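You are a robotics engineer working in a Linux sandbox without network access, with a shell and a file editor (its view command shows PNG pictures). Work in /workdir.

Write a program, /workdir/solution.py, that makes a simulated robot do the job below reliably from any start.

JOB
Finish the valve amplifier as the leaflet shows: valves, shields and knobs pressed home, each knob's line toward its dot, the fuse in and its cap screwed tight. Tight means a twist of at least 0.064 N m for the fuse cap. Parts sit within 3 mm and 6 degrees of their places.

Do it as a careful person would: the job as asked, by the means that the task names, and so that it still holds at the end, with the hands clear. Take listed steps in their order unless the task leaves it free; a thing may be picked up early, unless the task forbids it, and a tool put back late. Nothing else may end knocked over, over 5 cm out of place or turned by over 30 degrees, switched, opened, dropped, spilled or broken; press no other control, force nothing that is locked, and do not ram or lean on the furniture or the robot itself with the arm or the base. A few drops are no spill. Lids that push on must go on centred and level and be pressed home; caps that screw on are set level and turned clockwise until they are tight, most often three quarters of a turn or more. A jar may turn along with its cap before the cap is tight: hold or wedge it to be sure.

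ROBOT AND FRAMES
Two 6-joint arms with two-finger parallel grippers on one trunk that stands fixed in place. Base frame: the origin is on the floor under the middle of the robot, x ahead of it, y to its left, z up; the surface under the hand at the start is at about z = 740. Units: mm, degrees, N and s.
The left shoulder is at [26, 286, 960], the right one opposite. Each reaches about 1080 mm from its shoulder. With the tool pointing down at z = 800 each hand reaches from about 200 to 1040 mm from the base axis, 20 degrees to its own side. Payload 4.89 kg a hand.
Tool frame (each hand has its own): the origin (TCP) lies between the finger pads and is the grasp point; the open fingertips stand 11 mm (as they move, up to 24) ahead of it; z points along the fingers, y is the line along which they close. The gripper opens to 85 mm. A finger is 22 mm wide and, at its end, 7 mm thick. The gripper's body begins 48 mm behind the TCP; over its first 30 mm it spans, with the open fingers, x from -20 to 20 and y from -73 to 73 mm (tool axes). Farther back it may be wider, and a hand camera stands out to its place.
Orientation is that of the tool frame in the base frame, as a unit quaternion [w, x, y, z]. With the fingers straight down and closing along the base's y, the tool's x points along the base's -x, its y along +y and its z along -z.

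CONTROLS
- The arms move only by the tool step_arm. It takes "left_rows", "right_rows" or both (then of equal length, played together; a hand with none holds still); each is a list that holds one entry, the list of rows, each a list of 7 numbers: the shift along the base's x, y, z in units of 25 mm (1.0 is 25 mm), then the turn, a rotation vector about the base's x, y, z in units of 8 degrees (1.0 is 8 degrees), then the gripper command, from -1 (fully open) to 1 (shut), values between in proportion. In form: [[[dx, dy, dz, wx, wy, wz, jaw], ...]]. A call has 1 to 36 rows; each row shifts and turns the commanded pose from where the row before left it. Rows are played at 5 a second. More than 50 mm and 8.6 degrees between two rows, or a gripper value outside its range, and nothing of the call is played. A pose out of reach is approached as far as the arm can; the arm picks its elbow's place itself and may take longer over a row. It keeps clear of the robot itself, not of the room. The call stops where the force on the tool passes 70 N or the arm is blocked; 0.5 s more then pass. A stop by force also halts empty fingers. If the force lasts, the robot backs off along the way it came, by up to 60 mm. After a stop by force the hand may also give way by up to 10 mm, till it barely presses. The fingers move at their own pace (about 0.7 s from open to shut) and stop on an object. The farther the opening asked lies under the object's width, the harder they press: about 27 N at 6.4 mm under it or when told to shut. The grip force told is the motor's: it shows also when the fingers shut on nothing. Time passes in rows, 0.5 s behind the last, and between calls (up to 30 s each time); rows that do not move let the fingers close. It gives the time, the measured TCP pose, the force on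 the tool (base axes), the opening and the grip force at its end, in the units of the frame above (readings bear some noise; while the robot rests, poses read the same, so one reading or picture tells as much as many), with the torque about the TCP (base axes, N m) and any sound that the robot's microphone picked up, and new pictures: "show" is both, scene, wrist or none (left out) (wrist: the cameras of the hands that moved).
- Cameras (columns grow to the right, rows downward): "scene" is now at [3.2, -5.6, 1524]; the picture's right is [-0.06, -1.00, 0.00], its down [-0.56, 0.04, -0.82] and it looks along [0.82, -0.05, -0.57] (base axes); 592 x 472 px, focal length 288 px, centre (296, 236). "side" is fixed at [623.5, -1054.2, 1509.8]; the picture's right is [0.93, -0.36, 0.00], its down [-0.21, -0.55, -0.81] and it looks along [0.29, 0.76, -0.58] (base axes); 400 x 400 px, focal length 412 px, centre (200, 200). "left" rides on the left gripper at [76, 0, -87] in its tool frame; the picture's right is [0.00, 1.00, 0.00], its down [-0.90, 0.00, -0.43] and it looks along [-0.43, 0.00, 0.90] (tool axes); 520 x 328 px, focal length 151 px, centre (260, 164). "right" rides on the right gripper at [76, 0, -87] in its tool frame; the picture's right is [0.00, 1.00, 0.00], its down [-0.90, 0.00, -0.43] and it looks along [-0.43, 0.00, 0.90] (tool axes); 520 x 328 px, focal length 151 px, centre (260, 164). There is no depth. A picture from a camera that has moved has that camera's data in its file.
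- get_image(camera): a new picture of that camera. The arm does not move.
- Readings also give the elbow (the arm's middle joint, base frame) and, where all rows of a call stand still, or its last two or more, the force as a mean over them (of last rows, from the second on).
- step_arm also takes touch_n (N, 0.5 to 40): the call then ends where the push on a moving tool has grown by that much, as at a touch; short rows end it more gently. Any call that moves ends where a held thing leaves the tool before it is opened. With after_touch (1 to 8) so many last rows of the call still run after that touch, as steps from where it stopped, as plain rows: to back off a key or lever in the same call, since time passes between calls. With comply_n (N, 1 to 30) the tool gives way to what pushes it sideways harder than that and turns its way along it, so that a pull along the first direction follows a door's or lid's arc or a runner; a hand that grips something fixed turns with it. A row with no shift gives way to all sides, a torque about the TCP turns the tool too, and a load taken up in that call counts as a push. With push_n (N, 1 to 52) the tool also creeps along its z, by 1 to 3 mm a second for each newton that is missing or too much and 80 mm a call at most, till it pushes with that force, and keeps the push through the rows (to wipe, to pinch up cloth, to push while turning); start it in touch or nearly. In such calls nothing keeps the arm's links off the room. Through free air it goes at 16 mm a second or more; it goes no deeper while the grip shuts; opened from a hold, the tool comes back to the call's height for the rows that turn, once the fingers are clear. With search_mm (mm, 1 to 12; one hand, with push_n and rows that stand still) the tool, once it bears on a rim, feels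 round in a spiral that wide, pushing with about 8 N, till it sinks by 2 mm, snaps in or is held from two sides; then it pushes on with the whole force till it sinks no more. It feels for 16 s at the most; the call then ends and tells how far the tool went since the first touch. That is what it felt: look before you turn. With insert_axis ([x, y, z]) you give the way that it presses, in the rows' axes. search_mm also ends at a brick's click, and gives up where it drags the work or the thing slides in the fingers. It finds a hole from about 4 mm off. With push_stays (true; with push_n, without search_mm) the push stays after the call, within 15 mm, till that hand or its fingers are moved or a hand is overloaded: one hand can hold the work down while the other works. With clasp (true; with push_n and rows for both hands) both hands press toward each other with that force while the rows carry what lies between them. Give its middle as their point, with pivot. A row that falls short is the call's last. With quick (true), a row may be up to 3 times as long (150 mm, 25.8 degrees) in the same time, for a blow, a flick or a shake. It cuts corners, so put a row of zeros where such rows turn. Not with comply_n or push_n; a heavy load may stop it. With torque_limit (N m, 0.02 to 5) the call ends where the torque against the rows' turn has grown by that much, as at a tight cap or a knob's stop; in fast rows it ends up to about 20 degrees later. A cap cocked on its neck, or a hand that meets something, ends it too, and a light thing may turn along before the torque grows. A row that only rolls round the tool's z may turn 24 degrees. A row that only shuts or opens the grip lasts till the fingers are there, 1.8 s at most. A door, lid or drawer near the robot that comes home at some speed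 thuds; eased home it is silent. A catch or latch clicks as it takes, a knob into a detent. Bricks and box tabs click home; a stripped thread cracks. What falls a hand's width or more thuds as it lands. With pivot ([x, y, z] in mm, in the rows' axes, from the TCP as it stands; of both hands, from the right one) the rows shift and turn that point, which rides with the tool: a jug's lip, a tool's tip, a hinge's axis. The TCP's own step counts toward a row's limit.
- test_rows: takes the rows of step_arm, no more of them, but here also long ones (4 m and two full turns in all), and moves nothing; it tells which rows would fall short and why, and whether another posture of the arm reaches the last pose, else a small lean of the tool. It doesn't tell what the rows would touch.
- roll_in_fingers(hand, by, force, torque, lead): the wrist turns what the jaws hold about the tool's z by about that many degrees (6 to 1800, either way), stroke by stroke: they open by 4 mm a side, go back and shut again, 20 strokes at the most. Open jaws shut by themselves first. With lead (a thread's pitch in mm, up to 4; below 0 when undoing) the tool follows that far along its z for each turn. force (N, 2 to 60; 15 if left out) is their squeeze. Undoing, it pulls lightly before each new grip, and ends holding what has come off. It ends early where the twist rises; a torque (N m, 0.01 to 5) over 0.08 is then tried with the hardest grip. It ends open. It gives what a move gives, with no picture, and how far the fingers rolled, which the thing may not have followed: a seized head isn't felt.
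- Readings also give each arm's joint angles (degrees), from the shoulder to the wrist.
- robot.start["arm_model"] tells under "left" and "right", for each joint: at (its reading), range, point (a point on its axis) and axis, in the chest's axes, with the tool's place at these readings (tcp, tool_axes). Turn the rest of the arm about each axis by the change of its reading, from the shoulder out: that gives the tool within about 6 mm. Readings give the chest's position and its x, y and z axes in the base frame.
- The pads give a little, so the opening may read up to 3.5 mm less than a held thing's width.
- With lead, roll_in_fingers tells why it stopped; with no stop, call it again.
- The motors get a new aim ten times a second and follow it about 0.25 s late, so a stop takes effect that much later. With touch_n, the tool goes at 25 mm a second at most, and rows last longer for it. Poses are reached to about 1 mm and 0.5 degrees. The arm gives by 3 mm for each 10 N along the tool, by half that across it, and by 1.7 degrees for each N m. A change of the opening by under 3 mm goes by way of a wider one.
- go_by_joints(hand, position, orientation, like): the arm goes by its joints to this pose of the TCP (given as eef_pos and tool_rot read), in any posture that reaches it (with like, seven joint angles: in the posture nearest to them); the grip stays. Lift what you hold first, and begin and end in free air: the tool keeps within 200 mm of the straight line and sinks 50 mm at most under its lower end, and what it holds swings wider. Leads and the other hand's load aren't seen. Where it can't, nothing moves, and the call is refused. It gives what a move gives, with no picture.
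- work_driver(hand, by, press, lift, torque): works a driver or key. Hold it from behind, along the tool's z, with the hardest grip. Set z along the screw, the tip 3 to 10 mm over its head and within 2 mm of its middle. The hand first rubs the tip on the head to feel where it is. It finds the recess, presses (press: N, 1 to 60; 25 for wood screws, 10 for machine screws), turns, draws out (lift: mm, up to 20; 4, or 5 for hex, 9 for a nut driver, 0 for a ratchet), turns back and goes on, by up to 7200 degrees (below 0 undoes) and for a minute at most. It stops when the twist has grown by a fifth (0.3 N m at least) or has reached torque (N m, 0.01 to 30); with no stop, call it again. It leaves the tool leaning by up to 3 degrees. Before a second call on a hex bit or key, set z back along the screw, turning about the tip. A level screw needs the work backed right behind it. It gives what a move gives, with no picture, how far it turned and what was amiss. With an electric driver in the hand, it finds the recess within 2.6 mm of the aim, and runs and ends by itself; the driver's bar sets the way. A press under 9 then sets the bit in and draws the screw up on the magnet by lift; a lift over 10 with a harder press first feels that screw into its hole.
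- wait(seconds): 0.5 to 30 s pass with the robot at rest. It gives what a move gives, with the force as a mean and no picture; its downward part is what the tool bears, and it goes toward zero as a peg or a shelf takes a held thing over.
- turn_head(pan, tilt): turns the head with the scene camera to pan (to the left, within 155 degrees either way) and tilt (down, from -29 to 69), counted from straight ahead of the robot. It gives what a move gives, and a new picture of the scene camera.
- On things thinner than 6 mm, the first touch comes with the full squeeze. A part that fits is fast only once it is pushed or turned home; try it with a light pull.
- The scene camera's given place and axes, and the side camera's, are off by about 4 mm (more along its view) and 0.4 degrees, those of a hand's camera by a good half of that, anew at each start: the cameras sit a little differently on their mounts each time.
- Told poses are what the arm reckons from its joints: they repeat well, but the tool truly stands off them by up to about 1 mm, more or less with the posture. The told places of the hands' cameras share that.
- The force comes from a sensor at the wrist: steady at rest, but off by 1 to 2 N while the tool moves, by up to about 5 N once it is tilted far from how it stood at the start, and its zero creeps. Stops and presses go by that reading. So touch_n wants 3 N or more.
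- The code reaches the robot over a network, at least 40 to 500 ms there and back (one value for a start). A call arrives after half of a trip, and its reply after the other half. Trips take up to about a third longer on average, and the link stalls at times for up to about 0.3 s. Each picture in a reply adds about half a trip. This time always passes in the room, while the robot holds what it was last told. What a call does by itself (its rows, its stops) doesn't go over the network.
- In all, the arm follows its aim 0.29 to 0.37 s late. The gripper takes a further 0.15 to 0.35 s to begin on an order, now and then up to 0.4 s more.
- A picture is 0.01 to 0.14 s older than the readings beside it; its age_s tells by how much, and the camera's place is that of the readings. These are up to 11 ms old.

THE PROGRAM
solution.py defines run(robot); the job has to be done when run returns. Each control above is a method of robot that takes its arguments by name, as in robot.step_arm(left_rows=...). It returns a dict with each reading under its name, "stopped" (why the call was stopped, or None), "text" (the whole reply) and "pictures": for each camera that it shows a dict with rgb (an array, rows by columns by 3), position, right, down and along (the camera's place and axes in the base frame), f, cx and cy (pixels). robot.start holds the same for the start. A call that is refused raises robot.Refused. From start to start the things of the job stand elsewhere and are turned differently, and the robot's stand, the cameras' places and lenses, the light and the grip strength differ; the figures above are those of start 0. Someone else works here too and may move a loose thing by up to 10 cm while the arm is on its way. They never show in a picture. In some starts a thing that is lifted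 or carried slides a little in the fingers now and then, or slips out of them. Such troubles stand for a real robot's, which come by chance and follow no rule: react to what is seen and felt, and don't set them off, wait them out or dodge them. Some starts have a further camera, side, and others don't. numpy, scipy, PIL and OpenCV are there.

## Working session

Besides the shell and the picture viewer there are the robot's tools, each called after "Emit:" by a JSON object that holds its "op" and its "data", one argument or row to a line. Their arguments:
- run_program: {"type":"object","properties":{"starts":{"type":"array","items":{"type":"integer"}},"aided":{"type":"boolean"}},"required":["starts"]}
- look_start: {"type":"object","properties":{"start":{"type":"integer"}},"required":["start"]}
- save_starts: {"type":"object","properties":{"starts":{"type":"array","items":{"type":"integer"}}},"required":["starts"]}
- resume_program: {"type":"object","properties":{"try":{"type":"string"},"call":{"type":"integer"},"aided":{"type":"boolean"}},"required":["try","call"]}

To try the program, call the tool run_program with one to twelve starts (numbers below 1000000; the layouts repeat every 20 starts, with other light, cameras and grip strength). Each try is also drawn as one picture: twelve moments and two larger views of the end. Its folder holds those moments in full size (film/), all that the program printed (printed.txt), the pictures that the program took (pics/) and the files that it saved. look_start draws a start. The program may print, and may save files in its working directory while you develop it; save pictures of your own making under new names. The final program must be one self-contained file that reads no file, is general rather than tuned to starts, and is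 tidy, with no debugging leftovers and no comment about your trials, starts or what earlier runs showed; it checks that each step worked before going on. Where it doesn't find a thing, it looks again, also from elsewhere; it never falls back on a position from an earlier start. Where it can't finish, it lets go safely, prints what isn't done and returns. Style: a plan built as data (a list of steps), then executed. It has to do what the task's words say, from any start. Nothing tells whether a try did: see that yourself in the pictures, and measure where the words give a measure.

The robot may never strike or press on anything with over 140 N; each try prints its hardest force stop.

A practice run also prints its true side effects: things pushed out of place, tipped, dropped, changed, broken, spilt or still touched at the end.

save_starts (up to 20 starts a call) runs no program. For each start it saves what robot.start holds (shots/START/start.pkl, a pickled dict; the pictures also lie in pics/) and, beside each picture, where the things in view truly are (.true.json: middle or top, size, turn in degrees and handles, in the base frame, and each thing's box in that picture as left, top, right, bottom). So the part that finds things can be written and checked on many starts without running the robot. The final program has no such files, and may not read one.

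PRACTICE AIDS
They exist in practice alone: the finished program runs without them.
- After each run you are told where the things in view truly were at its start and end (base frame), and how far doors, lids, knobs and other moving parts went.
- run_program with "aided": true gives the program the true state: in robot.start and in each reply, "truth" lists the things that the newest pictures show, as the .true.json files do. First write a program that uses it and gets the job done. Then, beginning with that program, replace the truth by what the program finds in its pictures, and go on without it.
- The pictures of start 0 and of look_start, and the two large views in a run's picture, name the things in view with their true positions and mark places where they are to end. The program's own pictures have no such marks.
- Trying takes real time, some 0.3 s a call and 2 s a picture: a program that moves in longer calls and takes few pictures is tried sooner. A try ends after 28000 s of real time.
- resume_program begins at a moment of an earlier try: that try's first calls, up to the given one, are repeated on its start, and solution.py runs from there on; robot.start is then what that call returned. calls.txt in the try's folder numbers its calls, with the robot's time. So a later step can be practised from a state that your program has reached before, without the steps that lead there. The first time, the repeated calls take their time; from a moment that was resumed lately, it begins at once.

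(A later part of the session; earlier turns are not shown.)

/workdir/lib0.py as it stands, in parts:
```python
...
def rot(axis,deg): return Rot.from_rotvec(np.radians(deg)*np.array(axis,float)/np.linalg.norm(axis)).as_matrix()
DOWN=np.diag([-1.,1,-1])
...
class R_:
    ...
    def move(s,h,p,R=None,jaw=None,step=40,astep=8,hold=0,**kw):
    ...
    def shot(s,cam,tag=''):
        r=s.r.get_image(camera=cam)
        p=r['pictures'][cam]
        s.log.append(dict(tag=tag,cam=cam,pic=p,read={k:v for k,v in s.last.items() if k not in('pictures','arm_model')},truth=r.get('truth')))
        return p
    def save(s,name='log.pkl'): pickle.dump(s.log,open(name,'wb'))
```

View /workdir/v/a.png

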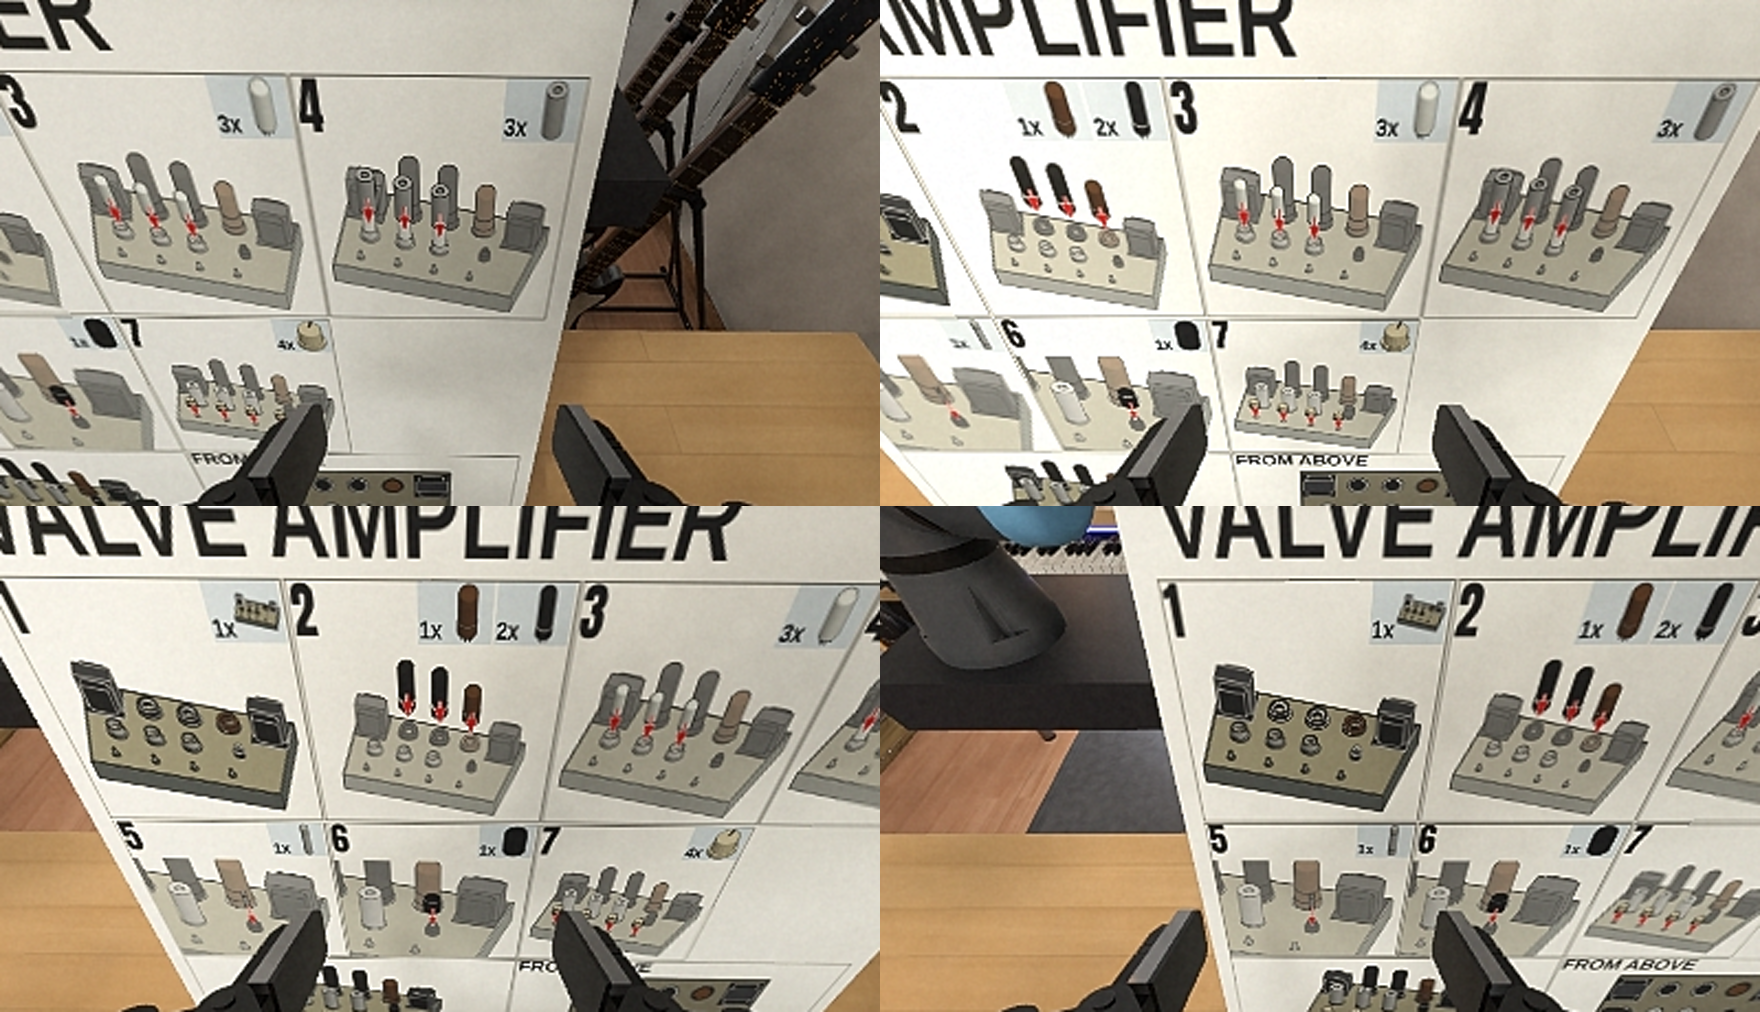

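View /workdir/v/b.png

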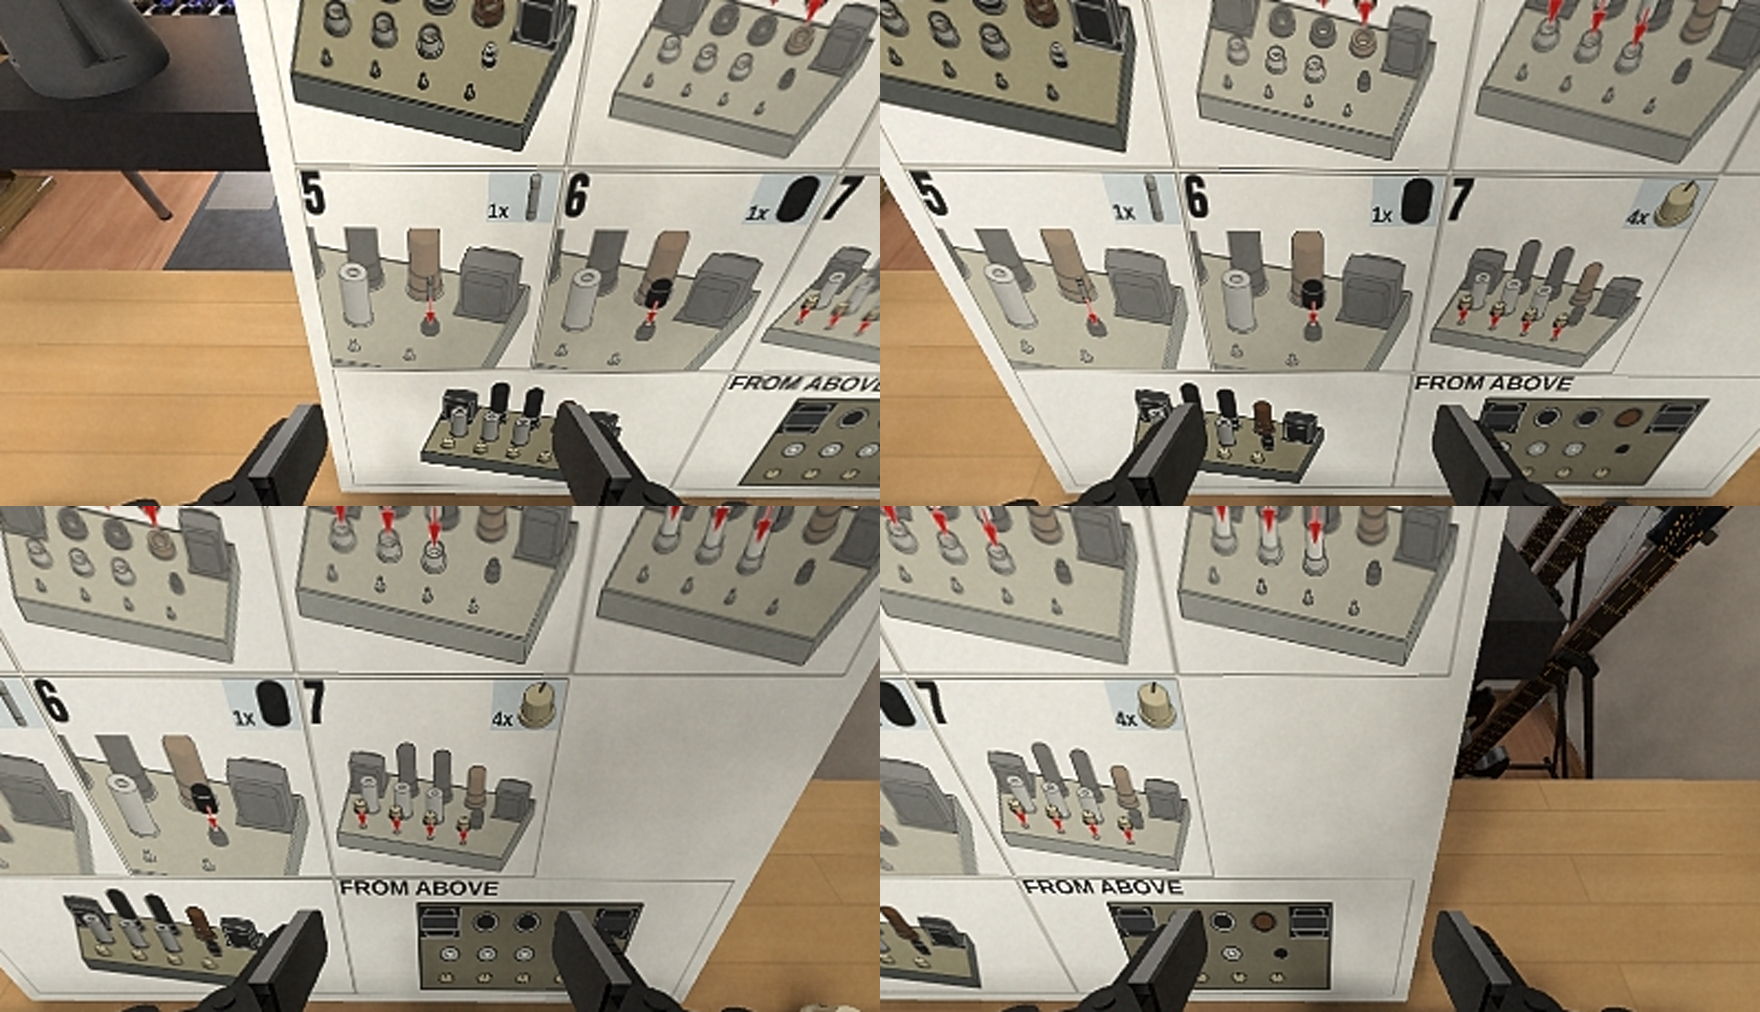

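```bash
cd /workdir; python3 -c "
import pickle,cv2,numpy as np
L=pickle.load(open('runs/003_start6/log.pkl','rb'))
c=[cv2.resize(l['pic']['rgb'][:230,60:460,::-1],None,fx=4.2,fy=4.2,interpolation=cv2.INTER_CUBIC) for l in L]
cv2.imwrite('v/a.png',c[15])
cv2.imwrite('v/b.png',c[14])
"
```

```text
(no output)
```

View /workdir/v/a.png

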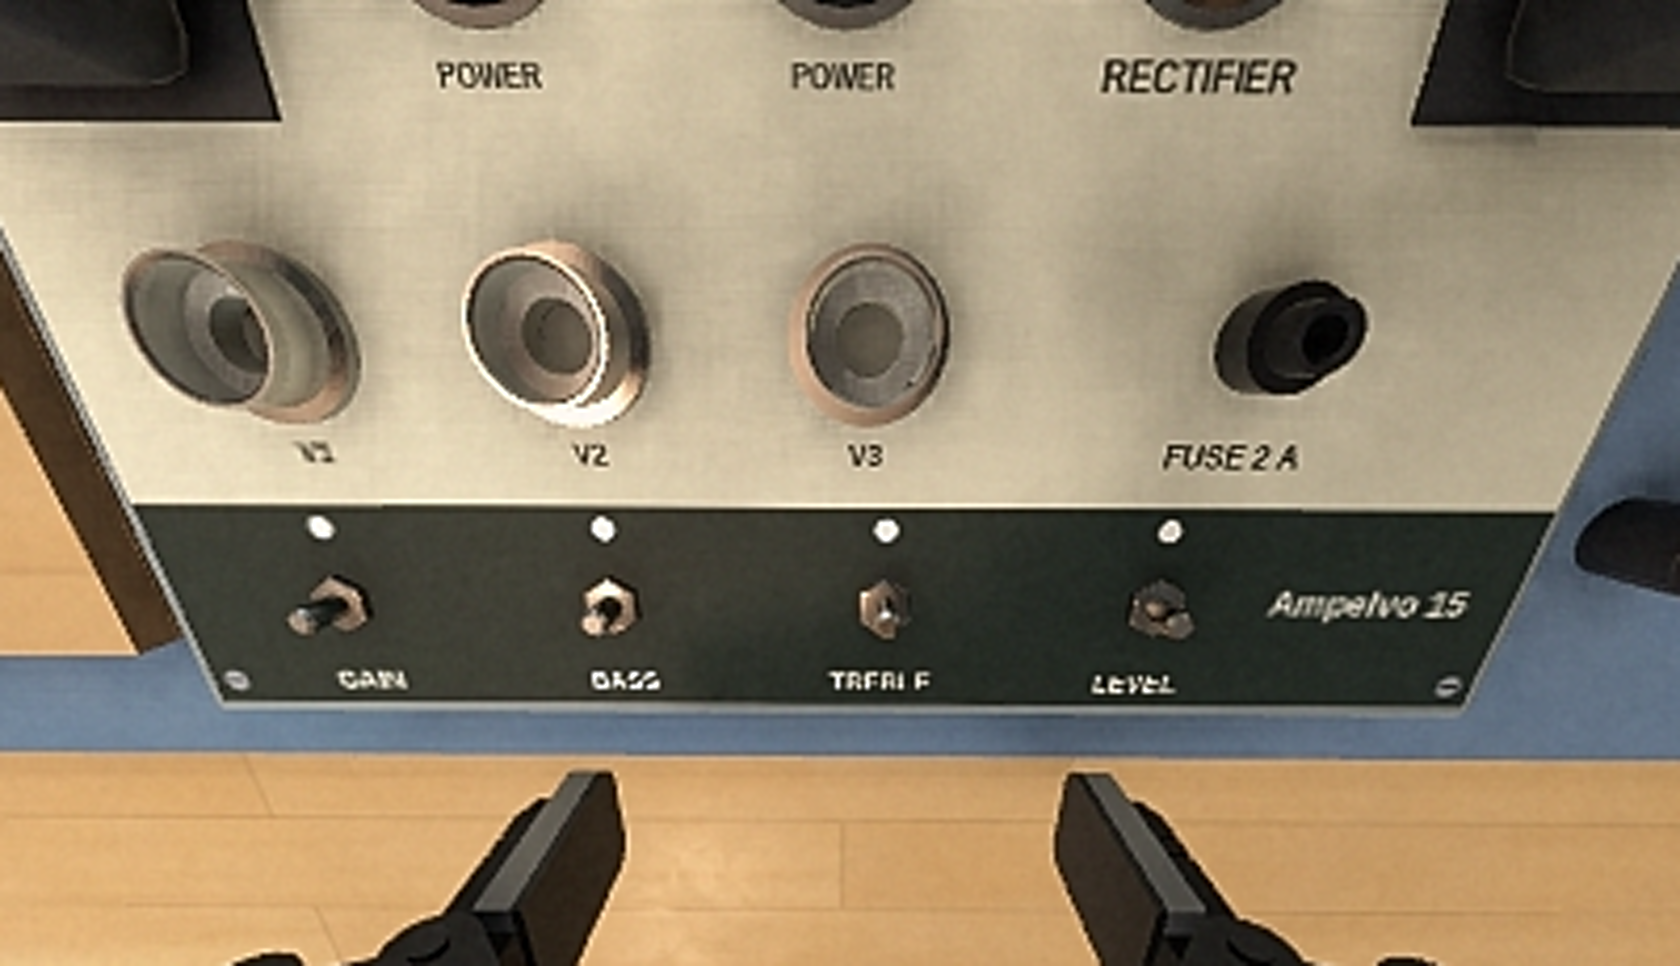

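View /workdir/v/b.png

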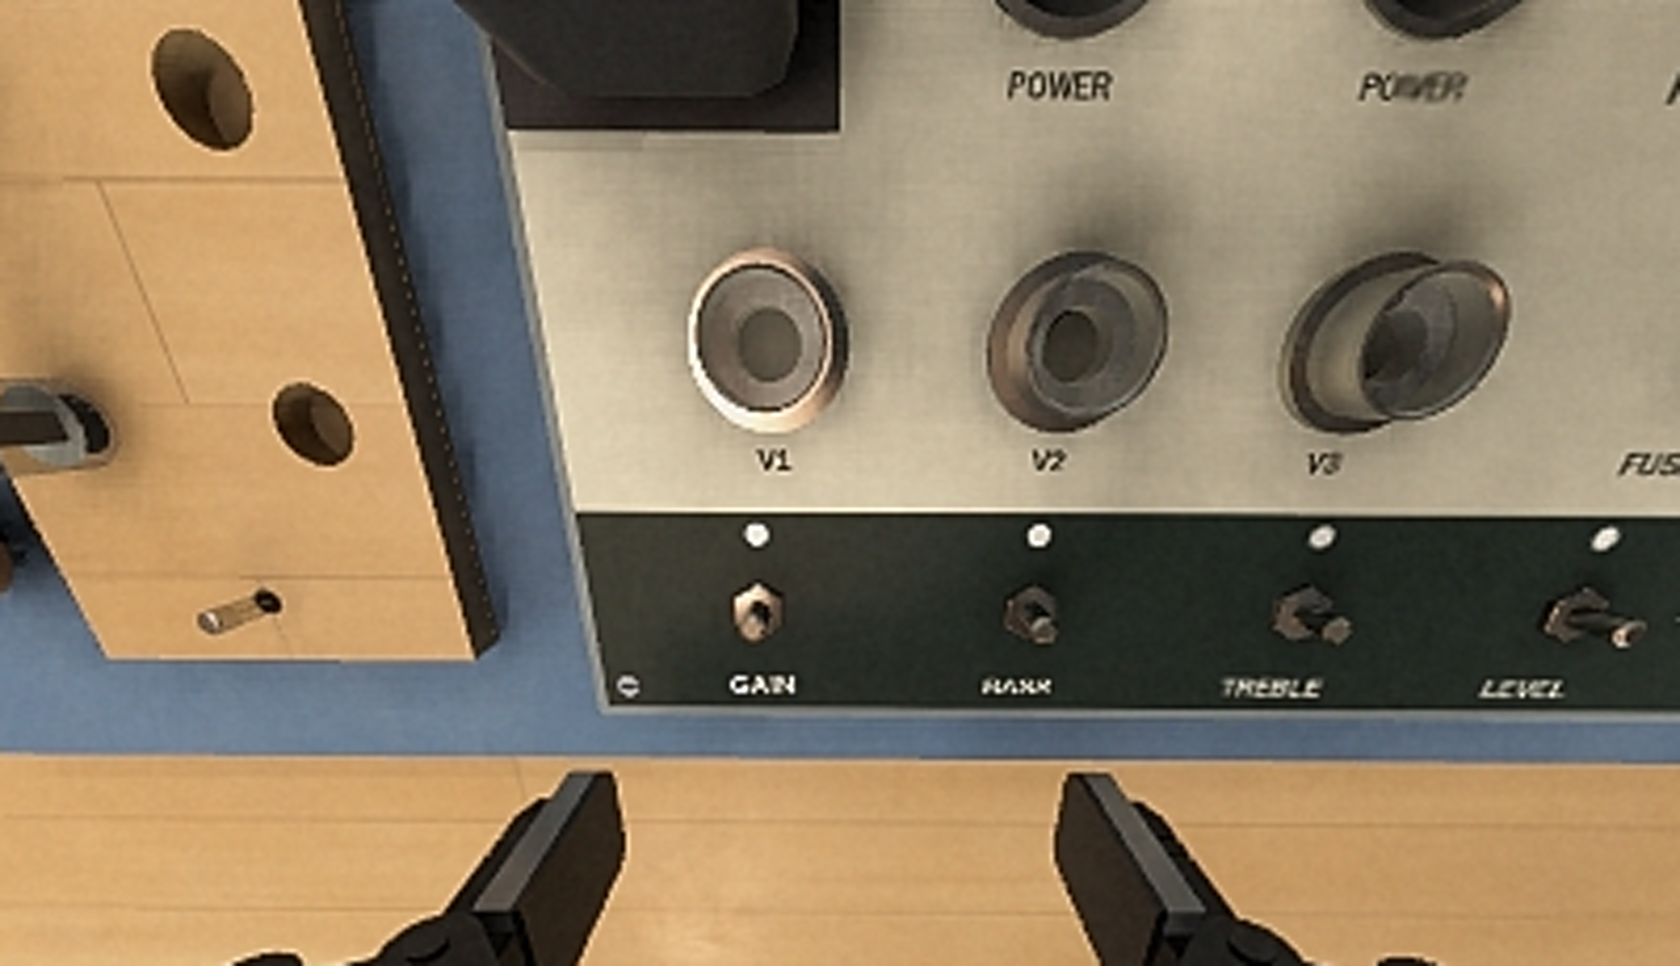

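```bash
cd /workdir; cat lib0.py > solution.py; cat >> solution.py <<'E'
def camat(r,h,c,R,tag):
    p=np.array(c,float)-R@np.array([76,0,-87.])
    r.move(h,p,R,hold=3); r.shot(h,tag)
def run(robot):
    r=R_(robot); h='left'
    r.move('right',[450,-600,1100])
    cx,cy=610,-20
    for yaw in (0,90,-90):
        R=rot(Z,yaw)@DOWN
        r.move(h,[cx-50,cy,1000],R)
        for dx in (-60,0,50):
            for dy in ((-100,0,100) if dx else (100,0,-100)):
                camat(r,h,[cx+dx-20,cy+dy,975],R,'chassis')
    R=DOWN
    r.move(h,[cx,cy,1000],R)
    for dy in (-60,0,60):
        camat(r,h,[cx-15,cy+dy,915],R,'close')
    r.move(h,[cx,cy,1000],R)
    for x,y in ((748,116),(820,341),(881,223),(600,260),(530,245)):
        camat(r,h,[x-50,y,1000],R,'hi')
        camat(r,h,[x-50,y,(975 if y==116 else 930)],R,'part')
        camat(r,h,[x-50,y,1000],R,'hi')
    r.move(h,[cx-50,cy,1000],R)
    for x,y in ((545,-249),(559,-326),(476,-230)):
        camat(r,h,[x-30,y,1000],R,'hi')
        camat(r,h,[x-30,y,930],R,'part')
    r.save()
E
```

```text
(no output)
```

Emit:
{"op": "run_program", "data": {
  "starts": [18],
  "aided": true
}}

```text
start 18: the program ran to its end; ended at 127 s after 109 calls; force stops 1, the hardest at 70 N; side effects: none; picture: runs/004_start18/film.png
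truly, at the start (base frame, mm): amplifier fuse middle [538.0, 245.0, 769.0], turned -90.0 degrees; power valve middle [748.0, 116.0, 764.0], turned -4.0 degrees; power valve middle [820.0, 341.0, 761.0], turned 140.0 degrees; rectifier valve middle [881.0, 223.0, 755.0], turned 89.0 degrees; small valve middle [585.0, 275.0, 788.0], turned -90.0 degrees; small valve middle [650.0, 275.0, 788.0], turned -90.0 degrees; small valve middle [715.0, 275.0, 788.0], turned -90.0 degrees; valve shield middle [476.0, -230.0, 781.0], turned 35.0 degrees; valve shield middle [654.0, -227.0, 781.0], turned -178.0 degrees; valve shield middle [748.0, -344.0, 781.0], turned 45.0 degrees; fuse cap middle [559.0, -326.0, 761.0], turned -148.0 degrees; control knob middle [541.0, -405.0, 758.0], turned -127.0 degrees; control knob middle [545.0, -249.0, 758.0], turned -130.0 degrees; control knob middle [788.0, -428.0, 755.0], turned -17.0 degrees; control knob middle [624.0, -461.0, 749.0], turned -57.0 degrees; valve rack middle [635.0, 245.0, 757.0], turned -90.0 degrees
truly, at the end (base frame, mm): power valve middle [748.0, 116.0, 764.0], turned -4.0 degrees; power valve middle [820.0, 341.0, 761.0], turned 140.0 degrees; rectifier valve middle [881.0, 223.0, 755.0], turned 89.0 degrees; valve shield middle [476.0, -230.0, 781.0], turned 35.0 degrees; valve shield middle [654.0, -227.0, 781.0], turned -178.0 degrees; valve shield middle [748.0, -344.0, 781.0], turned 45.0 degrees; fuse cap middle [559.0, -326.0, 761.0], turned -148.0 degrees; control knob middle [541.0, -405.0, 758.0], turned -127.0 degrees; control knob middle [545.0, -249.0, 758.0], turned -130.0 degrees; control knob middle [788.0, -428.0, 755.0], turned -17.0 degrees; control knob middle [624.0, -461.0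, 749.0], turned -57.0 degrees; amplifier chassis middle [611.0, -12.0, 800.0], turned -89.0 degrees; amplifier project board middle [640.0, -20.0, 744.0], turned -90.0 degrees; amplifier leaflet middle [934.0, -43.0, 873.0], turned -96.0 degrees
STOP stopped in row 6 (left hand): the force on the tool passed its limit at 70 N (the readings are from after the stop); the commanded pose is now the measured one
```

```bash
cd /workdir; cat > tools/sheet.py <<'E'
import pickle,cv2,numpy as np,sys
run=sys.argv[1]; idx=[int(a) for a in sys.argv[2].split(',')]; sc=float(sys.argv[3]); cols=int(sys.argv[4])
box=[int(a) for a in sys.argv[5].split(',')] if len(sys.argv)>5 else [60,0,460,230]
L=pickle.load(open(run,'rb'))
c=[cv2.resize(L[i]['pic']['rgb'][box[1]:box[3],box[0]:box[2],::-1],None,fx=sc,fy=sc,interpolation=cv2.INTER_CUBIC) for i in idx]
for i,im in zip(idx,c): cv2.putText(im,f"{i} {L[i]['tag']}",(3,15),0,0.5,(0,255,255),1)
while len(c)%cols: c.append(c[0]*0)
cv2.imwrite('v/a.png',np.vstack([np.hstack(c[i:i+cols]) for i in range(0,len(c),cols)]))
E
python3 -c "
import pickle
L=pickle.load(open('runs/004_start18/log.pkl','rb'))
for i,l in enumerate(L): print(i,l['tag'],l['pic']['position'],end='; ')
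"; python3 tools/sheet.py runs/004_start18/log.pkl 28,31,34,37 2.6 2 110,10,410,210
```

```text
0 chassis [ 531.2 -119.7  974.8]; 1 chassis [530.8 -18.9 973.8]; 2 chassis [530.6  81.2 974.7]; 3 chassis [590.7  80.3 974.6]; 4 chassis [590.9 -20.3 974.5]; 5 chassis [ 590.7 -119.   974.4]; 6 chassis [ 640.9 -118.9  973.6]; 7 chassis [640.9 -20.7 974.6]; 8 chassis [640.6  80.5 974.2]; 9 chassis [ 530.8 -119.   974.2]; 10 chassis [530.1 -18.5 974.5]; 11 chassis [530.1  79.8 974.2]; 12 chassis [590.5  81.1 973.8]; 13 chassis [590.9 -19.1 974.8]; 14 chassis [ 590.4 -119.1  974.5]; 15 chassis [ 640.4 -119.2  973.6]; 16 chassis [640.2 -19.5 974.3]; 17 chassis [640.8  80.5 974.2]; 18 chassis [ 529.7 -119.9  974.4]; 19 chassis [531.  -18.9 974.4]; 20 chassis [530.1  80.2 974.1]; 21 chassis [590.7  79.9 974.6]; 22 chassis [589.8 -19.8 974.2]; 23 chassis [ 590.7 -119.8  974.4]; 24 chassis [ 640.7 -120.1  974.6]; 25 chassis [640.1 -19.9 975. ]; 26 chassis [640.5  80.3 974.3]; 27 close [587.1 -69.6 942. ]; 28 close [595.5 -19.6 914.1]; 29 close [595.5  35.8 914.2]; 30 hi [698.7 116.6 999.7]; 31 part [698.9 116.6 974.5]; 32 hi [698.8 116.6 999.4]; 33 hi [ 770.8  342.3 1000. ]; 34 part [770.9 341.4 929.3]; 35 hi [770.9 340.8 999. ]; 36 hi [830.7 223.  998.8]; 37 part [831.9 224.4 930.1]; 38 hi [832.1 223.  998.6]; 39 hi [550.1 260.2 999.6]; 40 part [550.1 261.3 929.4]; 41 hi [551.6 260.3 998.6]; 42 hi [480.6 246.3 999.4]; 43 part [481.2 244.6 929.3]; 44 hi [480.3 245.2 999.2]; 45 hi [ 515.7 -247.3  999.2]; 46 part [ 514.9 -249.1  929.6]; 47 hi [ 526.  -307.7  983.1]; 48 part [ 526.4 -315.   955.3]; 49 hi [ 447.1 -229.2  999.6]; 50 part [ 446.7 -229.4  929.1]; 
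```

View /workdir/v/a.png

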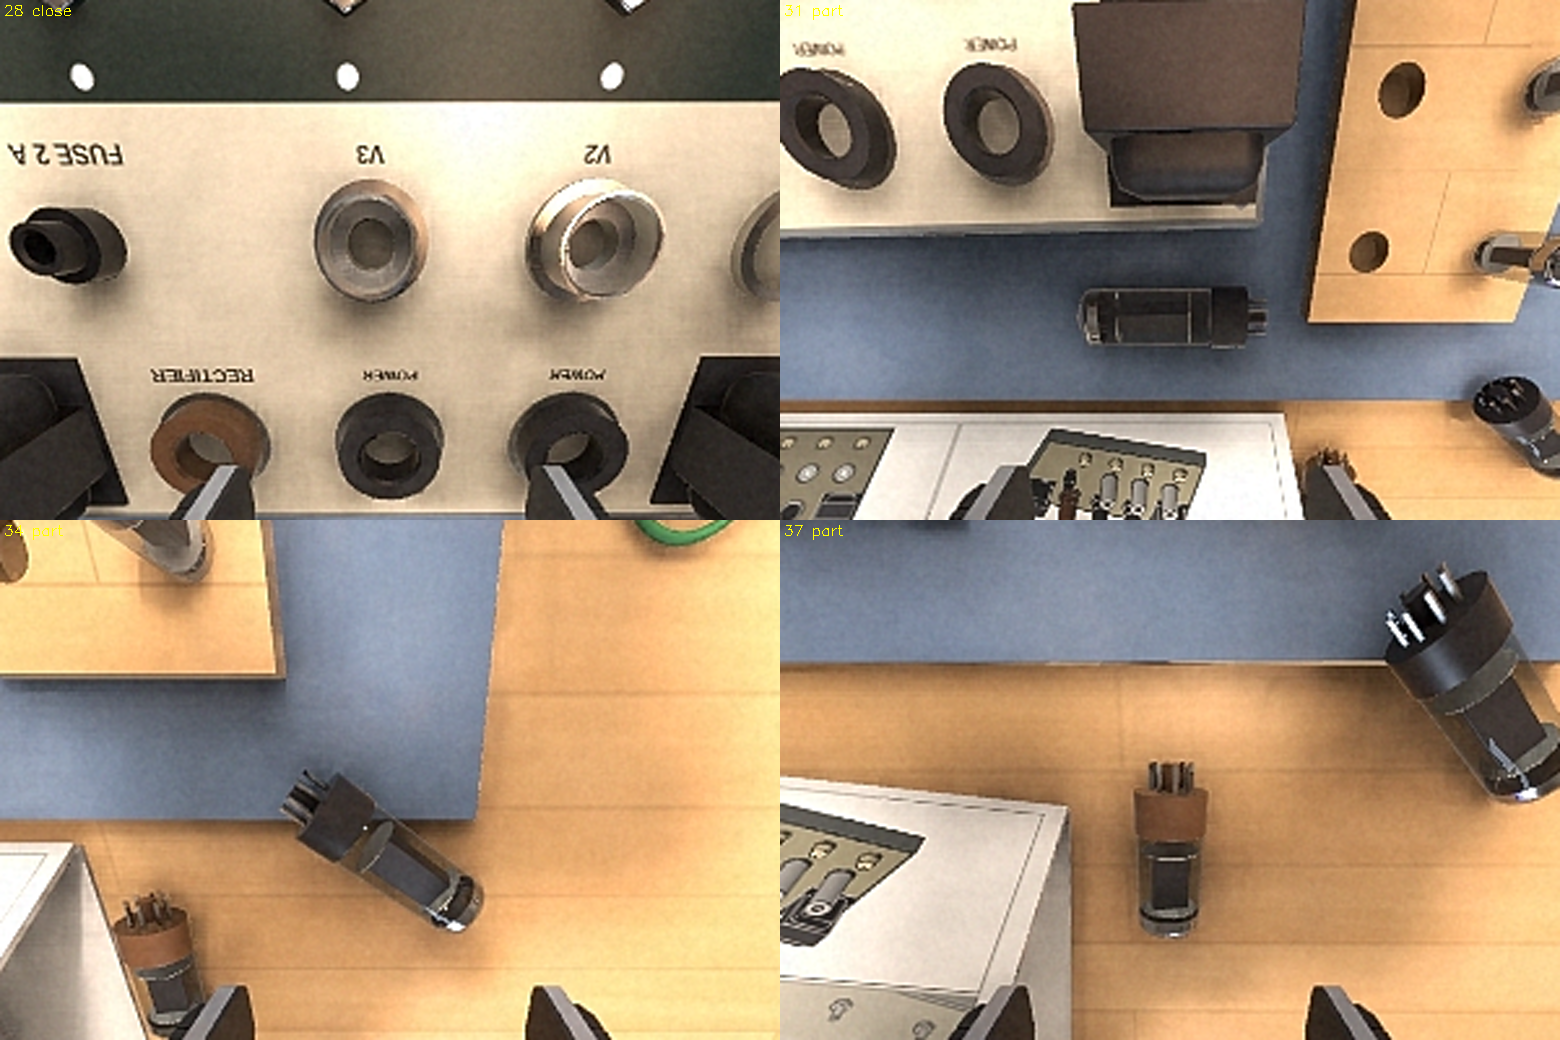

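```bash
cd /workdir; python3 tools/sheet.py runs/004_start18/log.pkl 40,43,46,50 2.6 2 110,10,410,210
```

```text
(no output)
```

View /workdir/v/a.png

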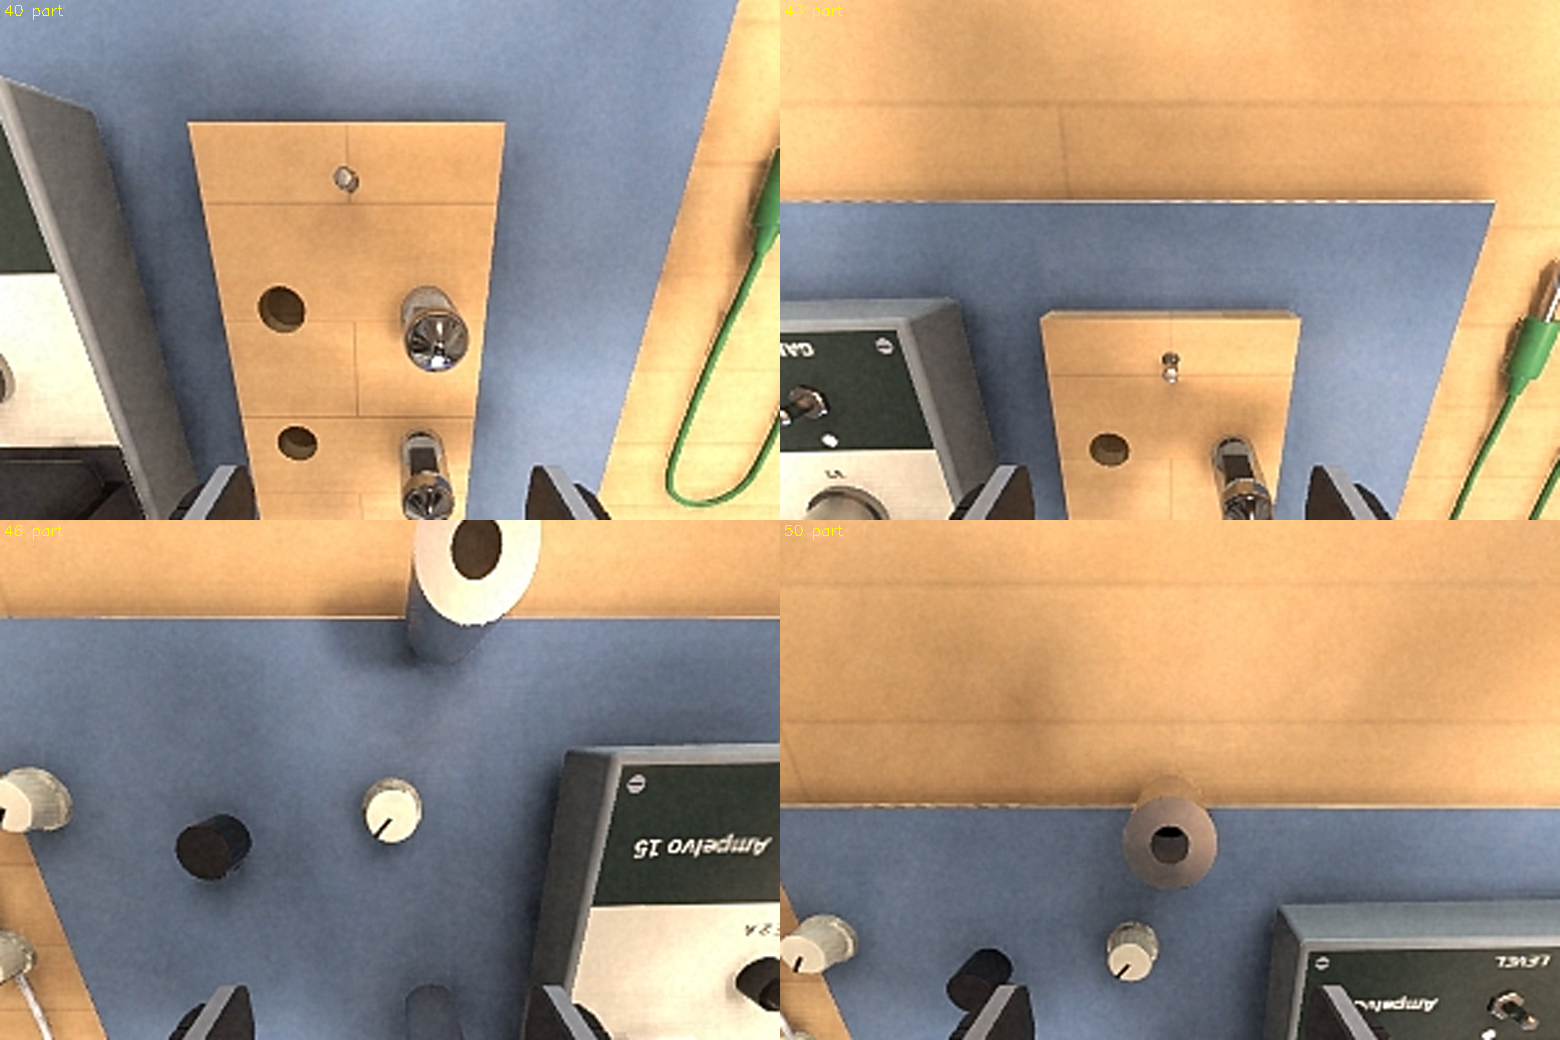

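View /workdir/v/a.png

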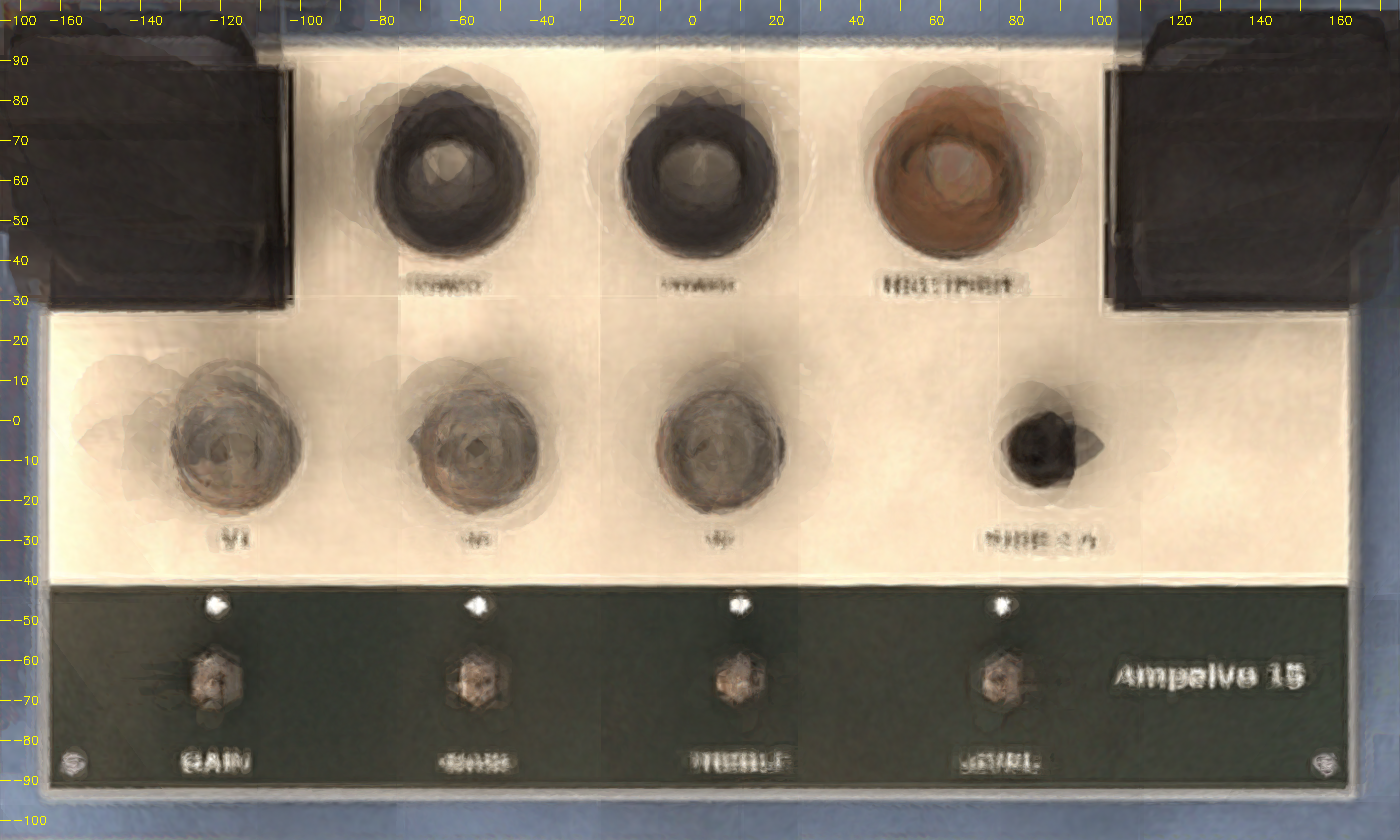

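```bash
cd /workdir; cat > tools/vis0.py <<'E'
import pickle,cv2,numpy as np,sys
sys.path.insert(0,'/workdir')
from lib0 import *
from scipy.optimize import least_squares
class V:
    def __init__(s,p):
        s.p=p; C=np.array([p['right'],p['down'],p['along']]).T
        u,_,vt=np.linalg.svd(C); s.C0=u@vt; s.o0=np.array(p['position'],float); s.set(np.zeros(7))
        s.img=p['rgb'].astype(np.float32); s.sm=cv2.GaussianBlur(s.img,(0,0),0.6)
    def set(s,he):
        s.o=s.o0+s.C0@he[:3]; s.C=s.C0@Rot.from_rotvec(np.radians(he[3:6])).as_matrix(); s.f=s.p['f']*(1+(he[6] if len(he)>6 else 0)/100); return s
    def proj(s,P):
        q=(P-s.o)@s.C; return q[...,:2]/q[...,2:]*s.f+[s.p['cx']-.5,s.p['cy']-.5]
    def edges(s,P,T,reach=3,sign=0):
        uv=s.proj(P); t=s.proj(P+T*.1)-uv; t/=np.linalg.norm(t,axis=1,keepdims=True)+1e-9; n=np.c_[-t[:,1],t[:,0]]
        d=np.arange(-reach-.5,reach+.51,.25); q=(uv[:,None]+n[:,None]*d[None,:,None]).astype(np.float32)
        c=cv2.remap(s.sm,q[...,0],q[...,1],cv2.INTER_CUBIC)
        g=c[:,4:]-c[:,:-4]; d=d[2:-2]
        g=np.linalg.norm(g,axis=2) if not sign else np.clip(sign*g.sum(2),0,None)
        k=(g*np.exp(-.5*(d/reach)**2)).argmax(1); i=np.arange(len(k))
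        w=np.clip(g-.7*g[i,k][:,None],0,None)*(abs(d-d[k][:,None])<1.3)
        off=(w*d).sum(1)/(w.sum(1)+1e-9)
        ok=(g[i,k]>12)&(abs(d[k])<reach-.2)&(uv[:,1]>4)&(uv[:,1]<176)&(uv[:,0]>4)&(uv[:,0]<515)
        return uv+n*off[:,None],n,ok
def circle(c,r,n=24):
    a=np.arange(n)*2*np.pi/n; e=np.c_[np.cos(a),np.sin(a),0*a]
    return np.array(c)+r*e,np.c_[-e[:,1],e[:,0],0*a]
def seg(a,b,n=20):
    a,b=np.array(a,float),np.array(b,float); return a+np.linspace(0,1,n)[:,None]*(b-a),np.tile((b-a)/np.linalg.norm(b-a),(n,1))
def fit(views,model,x0,reaches=(4,3,2,1.5),prior=None):
    x=np.array(x0,float)
    for rc in reaches:
        tg=[]
        for v in views:
            P,T,vis=model(x,v); u,n,ok=v.edges(P,T,rc); tg.append((u,n,ok&vis))
        def res(x):
            r=[]
            for v,(u,n,ok) in zip(views,tg):
                P=model(x,v)[0]; r.append(((v.proj(P)-u)*n).sum(1)[ok])
            if prior: r.append(prior(x))
            return np.concatenate(r)
        s=least_squares(res,x,loss='cauchy',f_scale=rc/5); x=s.x
    return x,s.fun
E
cat > tools/cal1.py <<'E'
from vis0 import *
for run,sl,c,yaw in (('runs/004_start18',slice(0,27),(610,-20),-90),('runs/003_start6',slice(8,17),(740,120),90)):
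    L=pickle.load(open(run+'/log.pkl','rb'))[sl]; W=[V(l['pic']) for l in L]
    def base():
        s=[seg((-160,-41,0),(160,-41,0),30),seg((-160,-92,0),(160,-92,0),30),seg((-162,-88,0),(-162,-45,0),8),seg((162,-88,0),(162,-45,0),8)]+[circle((x,-46,0),2.5,8) for x in (-120,-55,10,75)]
        return np.vstack([a for a,b in s]),np.vstack([b for a,b in s])
    P0,T0=base()
    def model(x,v):
        v.set(np.r_[x[4:10],0]); R=rot(Z,x[3]); P=P0.copy(); P[:30,1]+=x[10]; P[30:60,1]+=x[11]; P[60:68,0]-=x[12];P[68:76,0]+=x[13]
        return P@R.T+x[:3],T0@R.T,np.ones(len(P0),bool)
    x,r=fit(W,model,[*c,792,yaw]+[0]*10,prior=lambda x:np.r_[x[4:7]/3,x[7:10]/.3]*.3)
    print(run,x.round(2),np.median(abs(r)),len(r))
    R=rot(Z,x[3]); o=x[:3]
    if yaw==90: continue
    def fc(name,c,r):
        def m(y,v):
            P,T=circle(y[:3],y[3]); return P@R.T+o,T@R.T,np.ones(len(P),bool)
        y,rr=fit(W,m,[*c,r],(2.5,2,1.5,1.2)); print(name,y.round(2),np.median(abs(rr)).round(2),len(rr))
    for xx in (-62,0,62): fc('oct in',(xx,60,14),10.5); fc('oct out',(xx,60,14),17)
    for xx in (-115,-55,5): fc('small rim',(xx,-8,22),12); fc('small flange',(xx,-8,0),16);fc('small hole',(xx,-8,9),6)
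    fc('fuse top',(85,-8,26),6.5); fc('fuse hole',(85,-8,26),3.5);fc('fuse foot',(85,-8,0),9.5)
    for xx in (-120,-55,10,75): fc('shaft',(xx,-65,16),3)
    def ortho(v,xs,ys,z):
        XX,YY=np.meshgrid(xs,ys); uv=v.proj(np.stack([XX,YY,XX*0+z],-1)@R.T+o).astype(np.float32)
        im=cv2.remap(v.img,uv[...,0],uv[...,1],cv2.INTER_CUBIC); im[(uv[...,1]>178)|(uv[...,1]<0)]=np.nan; return im
    rows=[]
    for cx,cy in ((0,60),(62,60),(-55,-8),(85,-8),(10,-65)):
        rows.append(np.hstack([np.nanmean([ortho(v,cx+np.arange(-20,20,1/3.),cy-np.arange(-20,20,1/3.),z) for v in W],0) for z in range(2,31,2)]))
    im=np.vstack(rows); im=255*(np.clip(im,0,255)/255)**.7
    cv2.imwrite('v/a.png',im[:,:,::-1])
E
python3 tools/cal1.py 2>&1 | grep -v Warn
```

```text
[ WARN:0@7.636] global loadsave.cpp:1063 imwrite_ Unsupported depth image for selected encoder is fallbacked to CV_8U.
runs/004_start18 [ 6.1012e+02 -1.9800e+01  7.9393e+02 -9.0010e+01 -1.2000e-01 -6.8000e-01
 -1.2700e+00  4.0000e-02  1.0000e-02 -3.0000e-02  4.0000e-02  1.2700e+00
 -9.7000e-01 -1.2800e+00] 0.1206267264449157 1493
oct in [-61.92  58.37  11.77  10.26] 0.35 354
oct out [-62.13  58.06  11.38  16.93] 0.12 370
oct in [-0.07 58.13 10.28  9.49] 0.19 306
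oct out [-0.12 58.06 11.37 16.97] 0.13 306
oct in [61.37 57.63 10.91  9.75] 0.31 385
oct out [61.93 58.03 11.58 16.96] 0.13 357
small rim [-115.06   -7.97   17.92   12.06] 0.29 324
small flange [-115.28   -7.88    0.19   16.11] 0.24 338
small hole [-114.97   -7.98    7.77    6.47] 0.22 312
small rim [-54.84  -7.79  17.55  12.32] 0.29 466
small flange [-55.13  -7.93   1.98  16.14] 0.25 423
small hole [-55.11  -7.96   7.69   6.58] 0.15 436
small rim [ 5.01 -7.92 18.01 12.3 ] 0.32 373
small flange [ 4.89 -7.89  1.34 16.1 ] 0.22 408
small hole [ 4.87 -7.95  7.98  6.49] 0.2 398
fuse top [84.73 -7.02 23.33  6.59] 0.52 255
fuse hole [84.84 -7.94 21.11  4.73] 0.4 377
fuse foot [84.44 -7.81  1.6   9.66] 0.38 357
shaft [-120.34  -63.8    13.67    2.92] 0.3 273
shaft [-55.05 -63.81  13.79   2.94] 0.26 411
shaft [  9.76 -63.77  13.8    2.9 ] 0.33 349
shaft [ 74.08 -63.6   14.37   2.88] 0.35 334
runs/003_start6 [ 7.0521e+02  1.2050e+02  8.6090e+02  8.9810e+01 -3.0000e-01  5.3000e-01
 -7.8660e+01 -1.1000e-01  1.0000e-02 -2.0000e-02  4.0000e-02  1.3100e+00
 -1.2600e+00 -1.2700e+00] 0.09736895553645694 318
```

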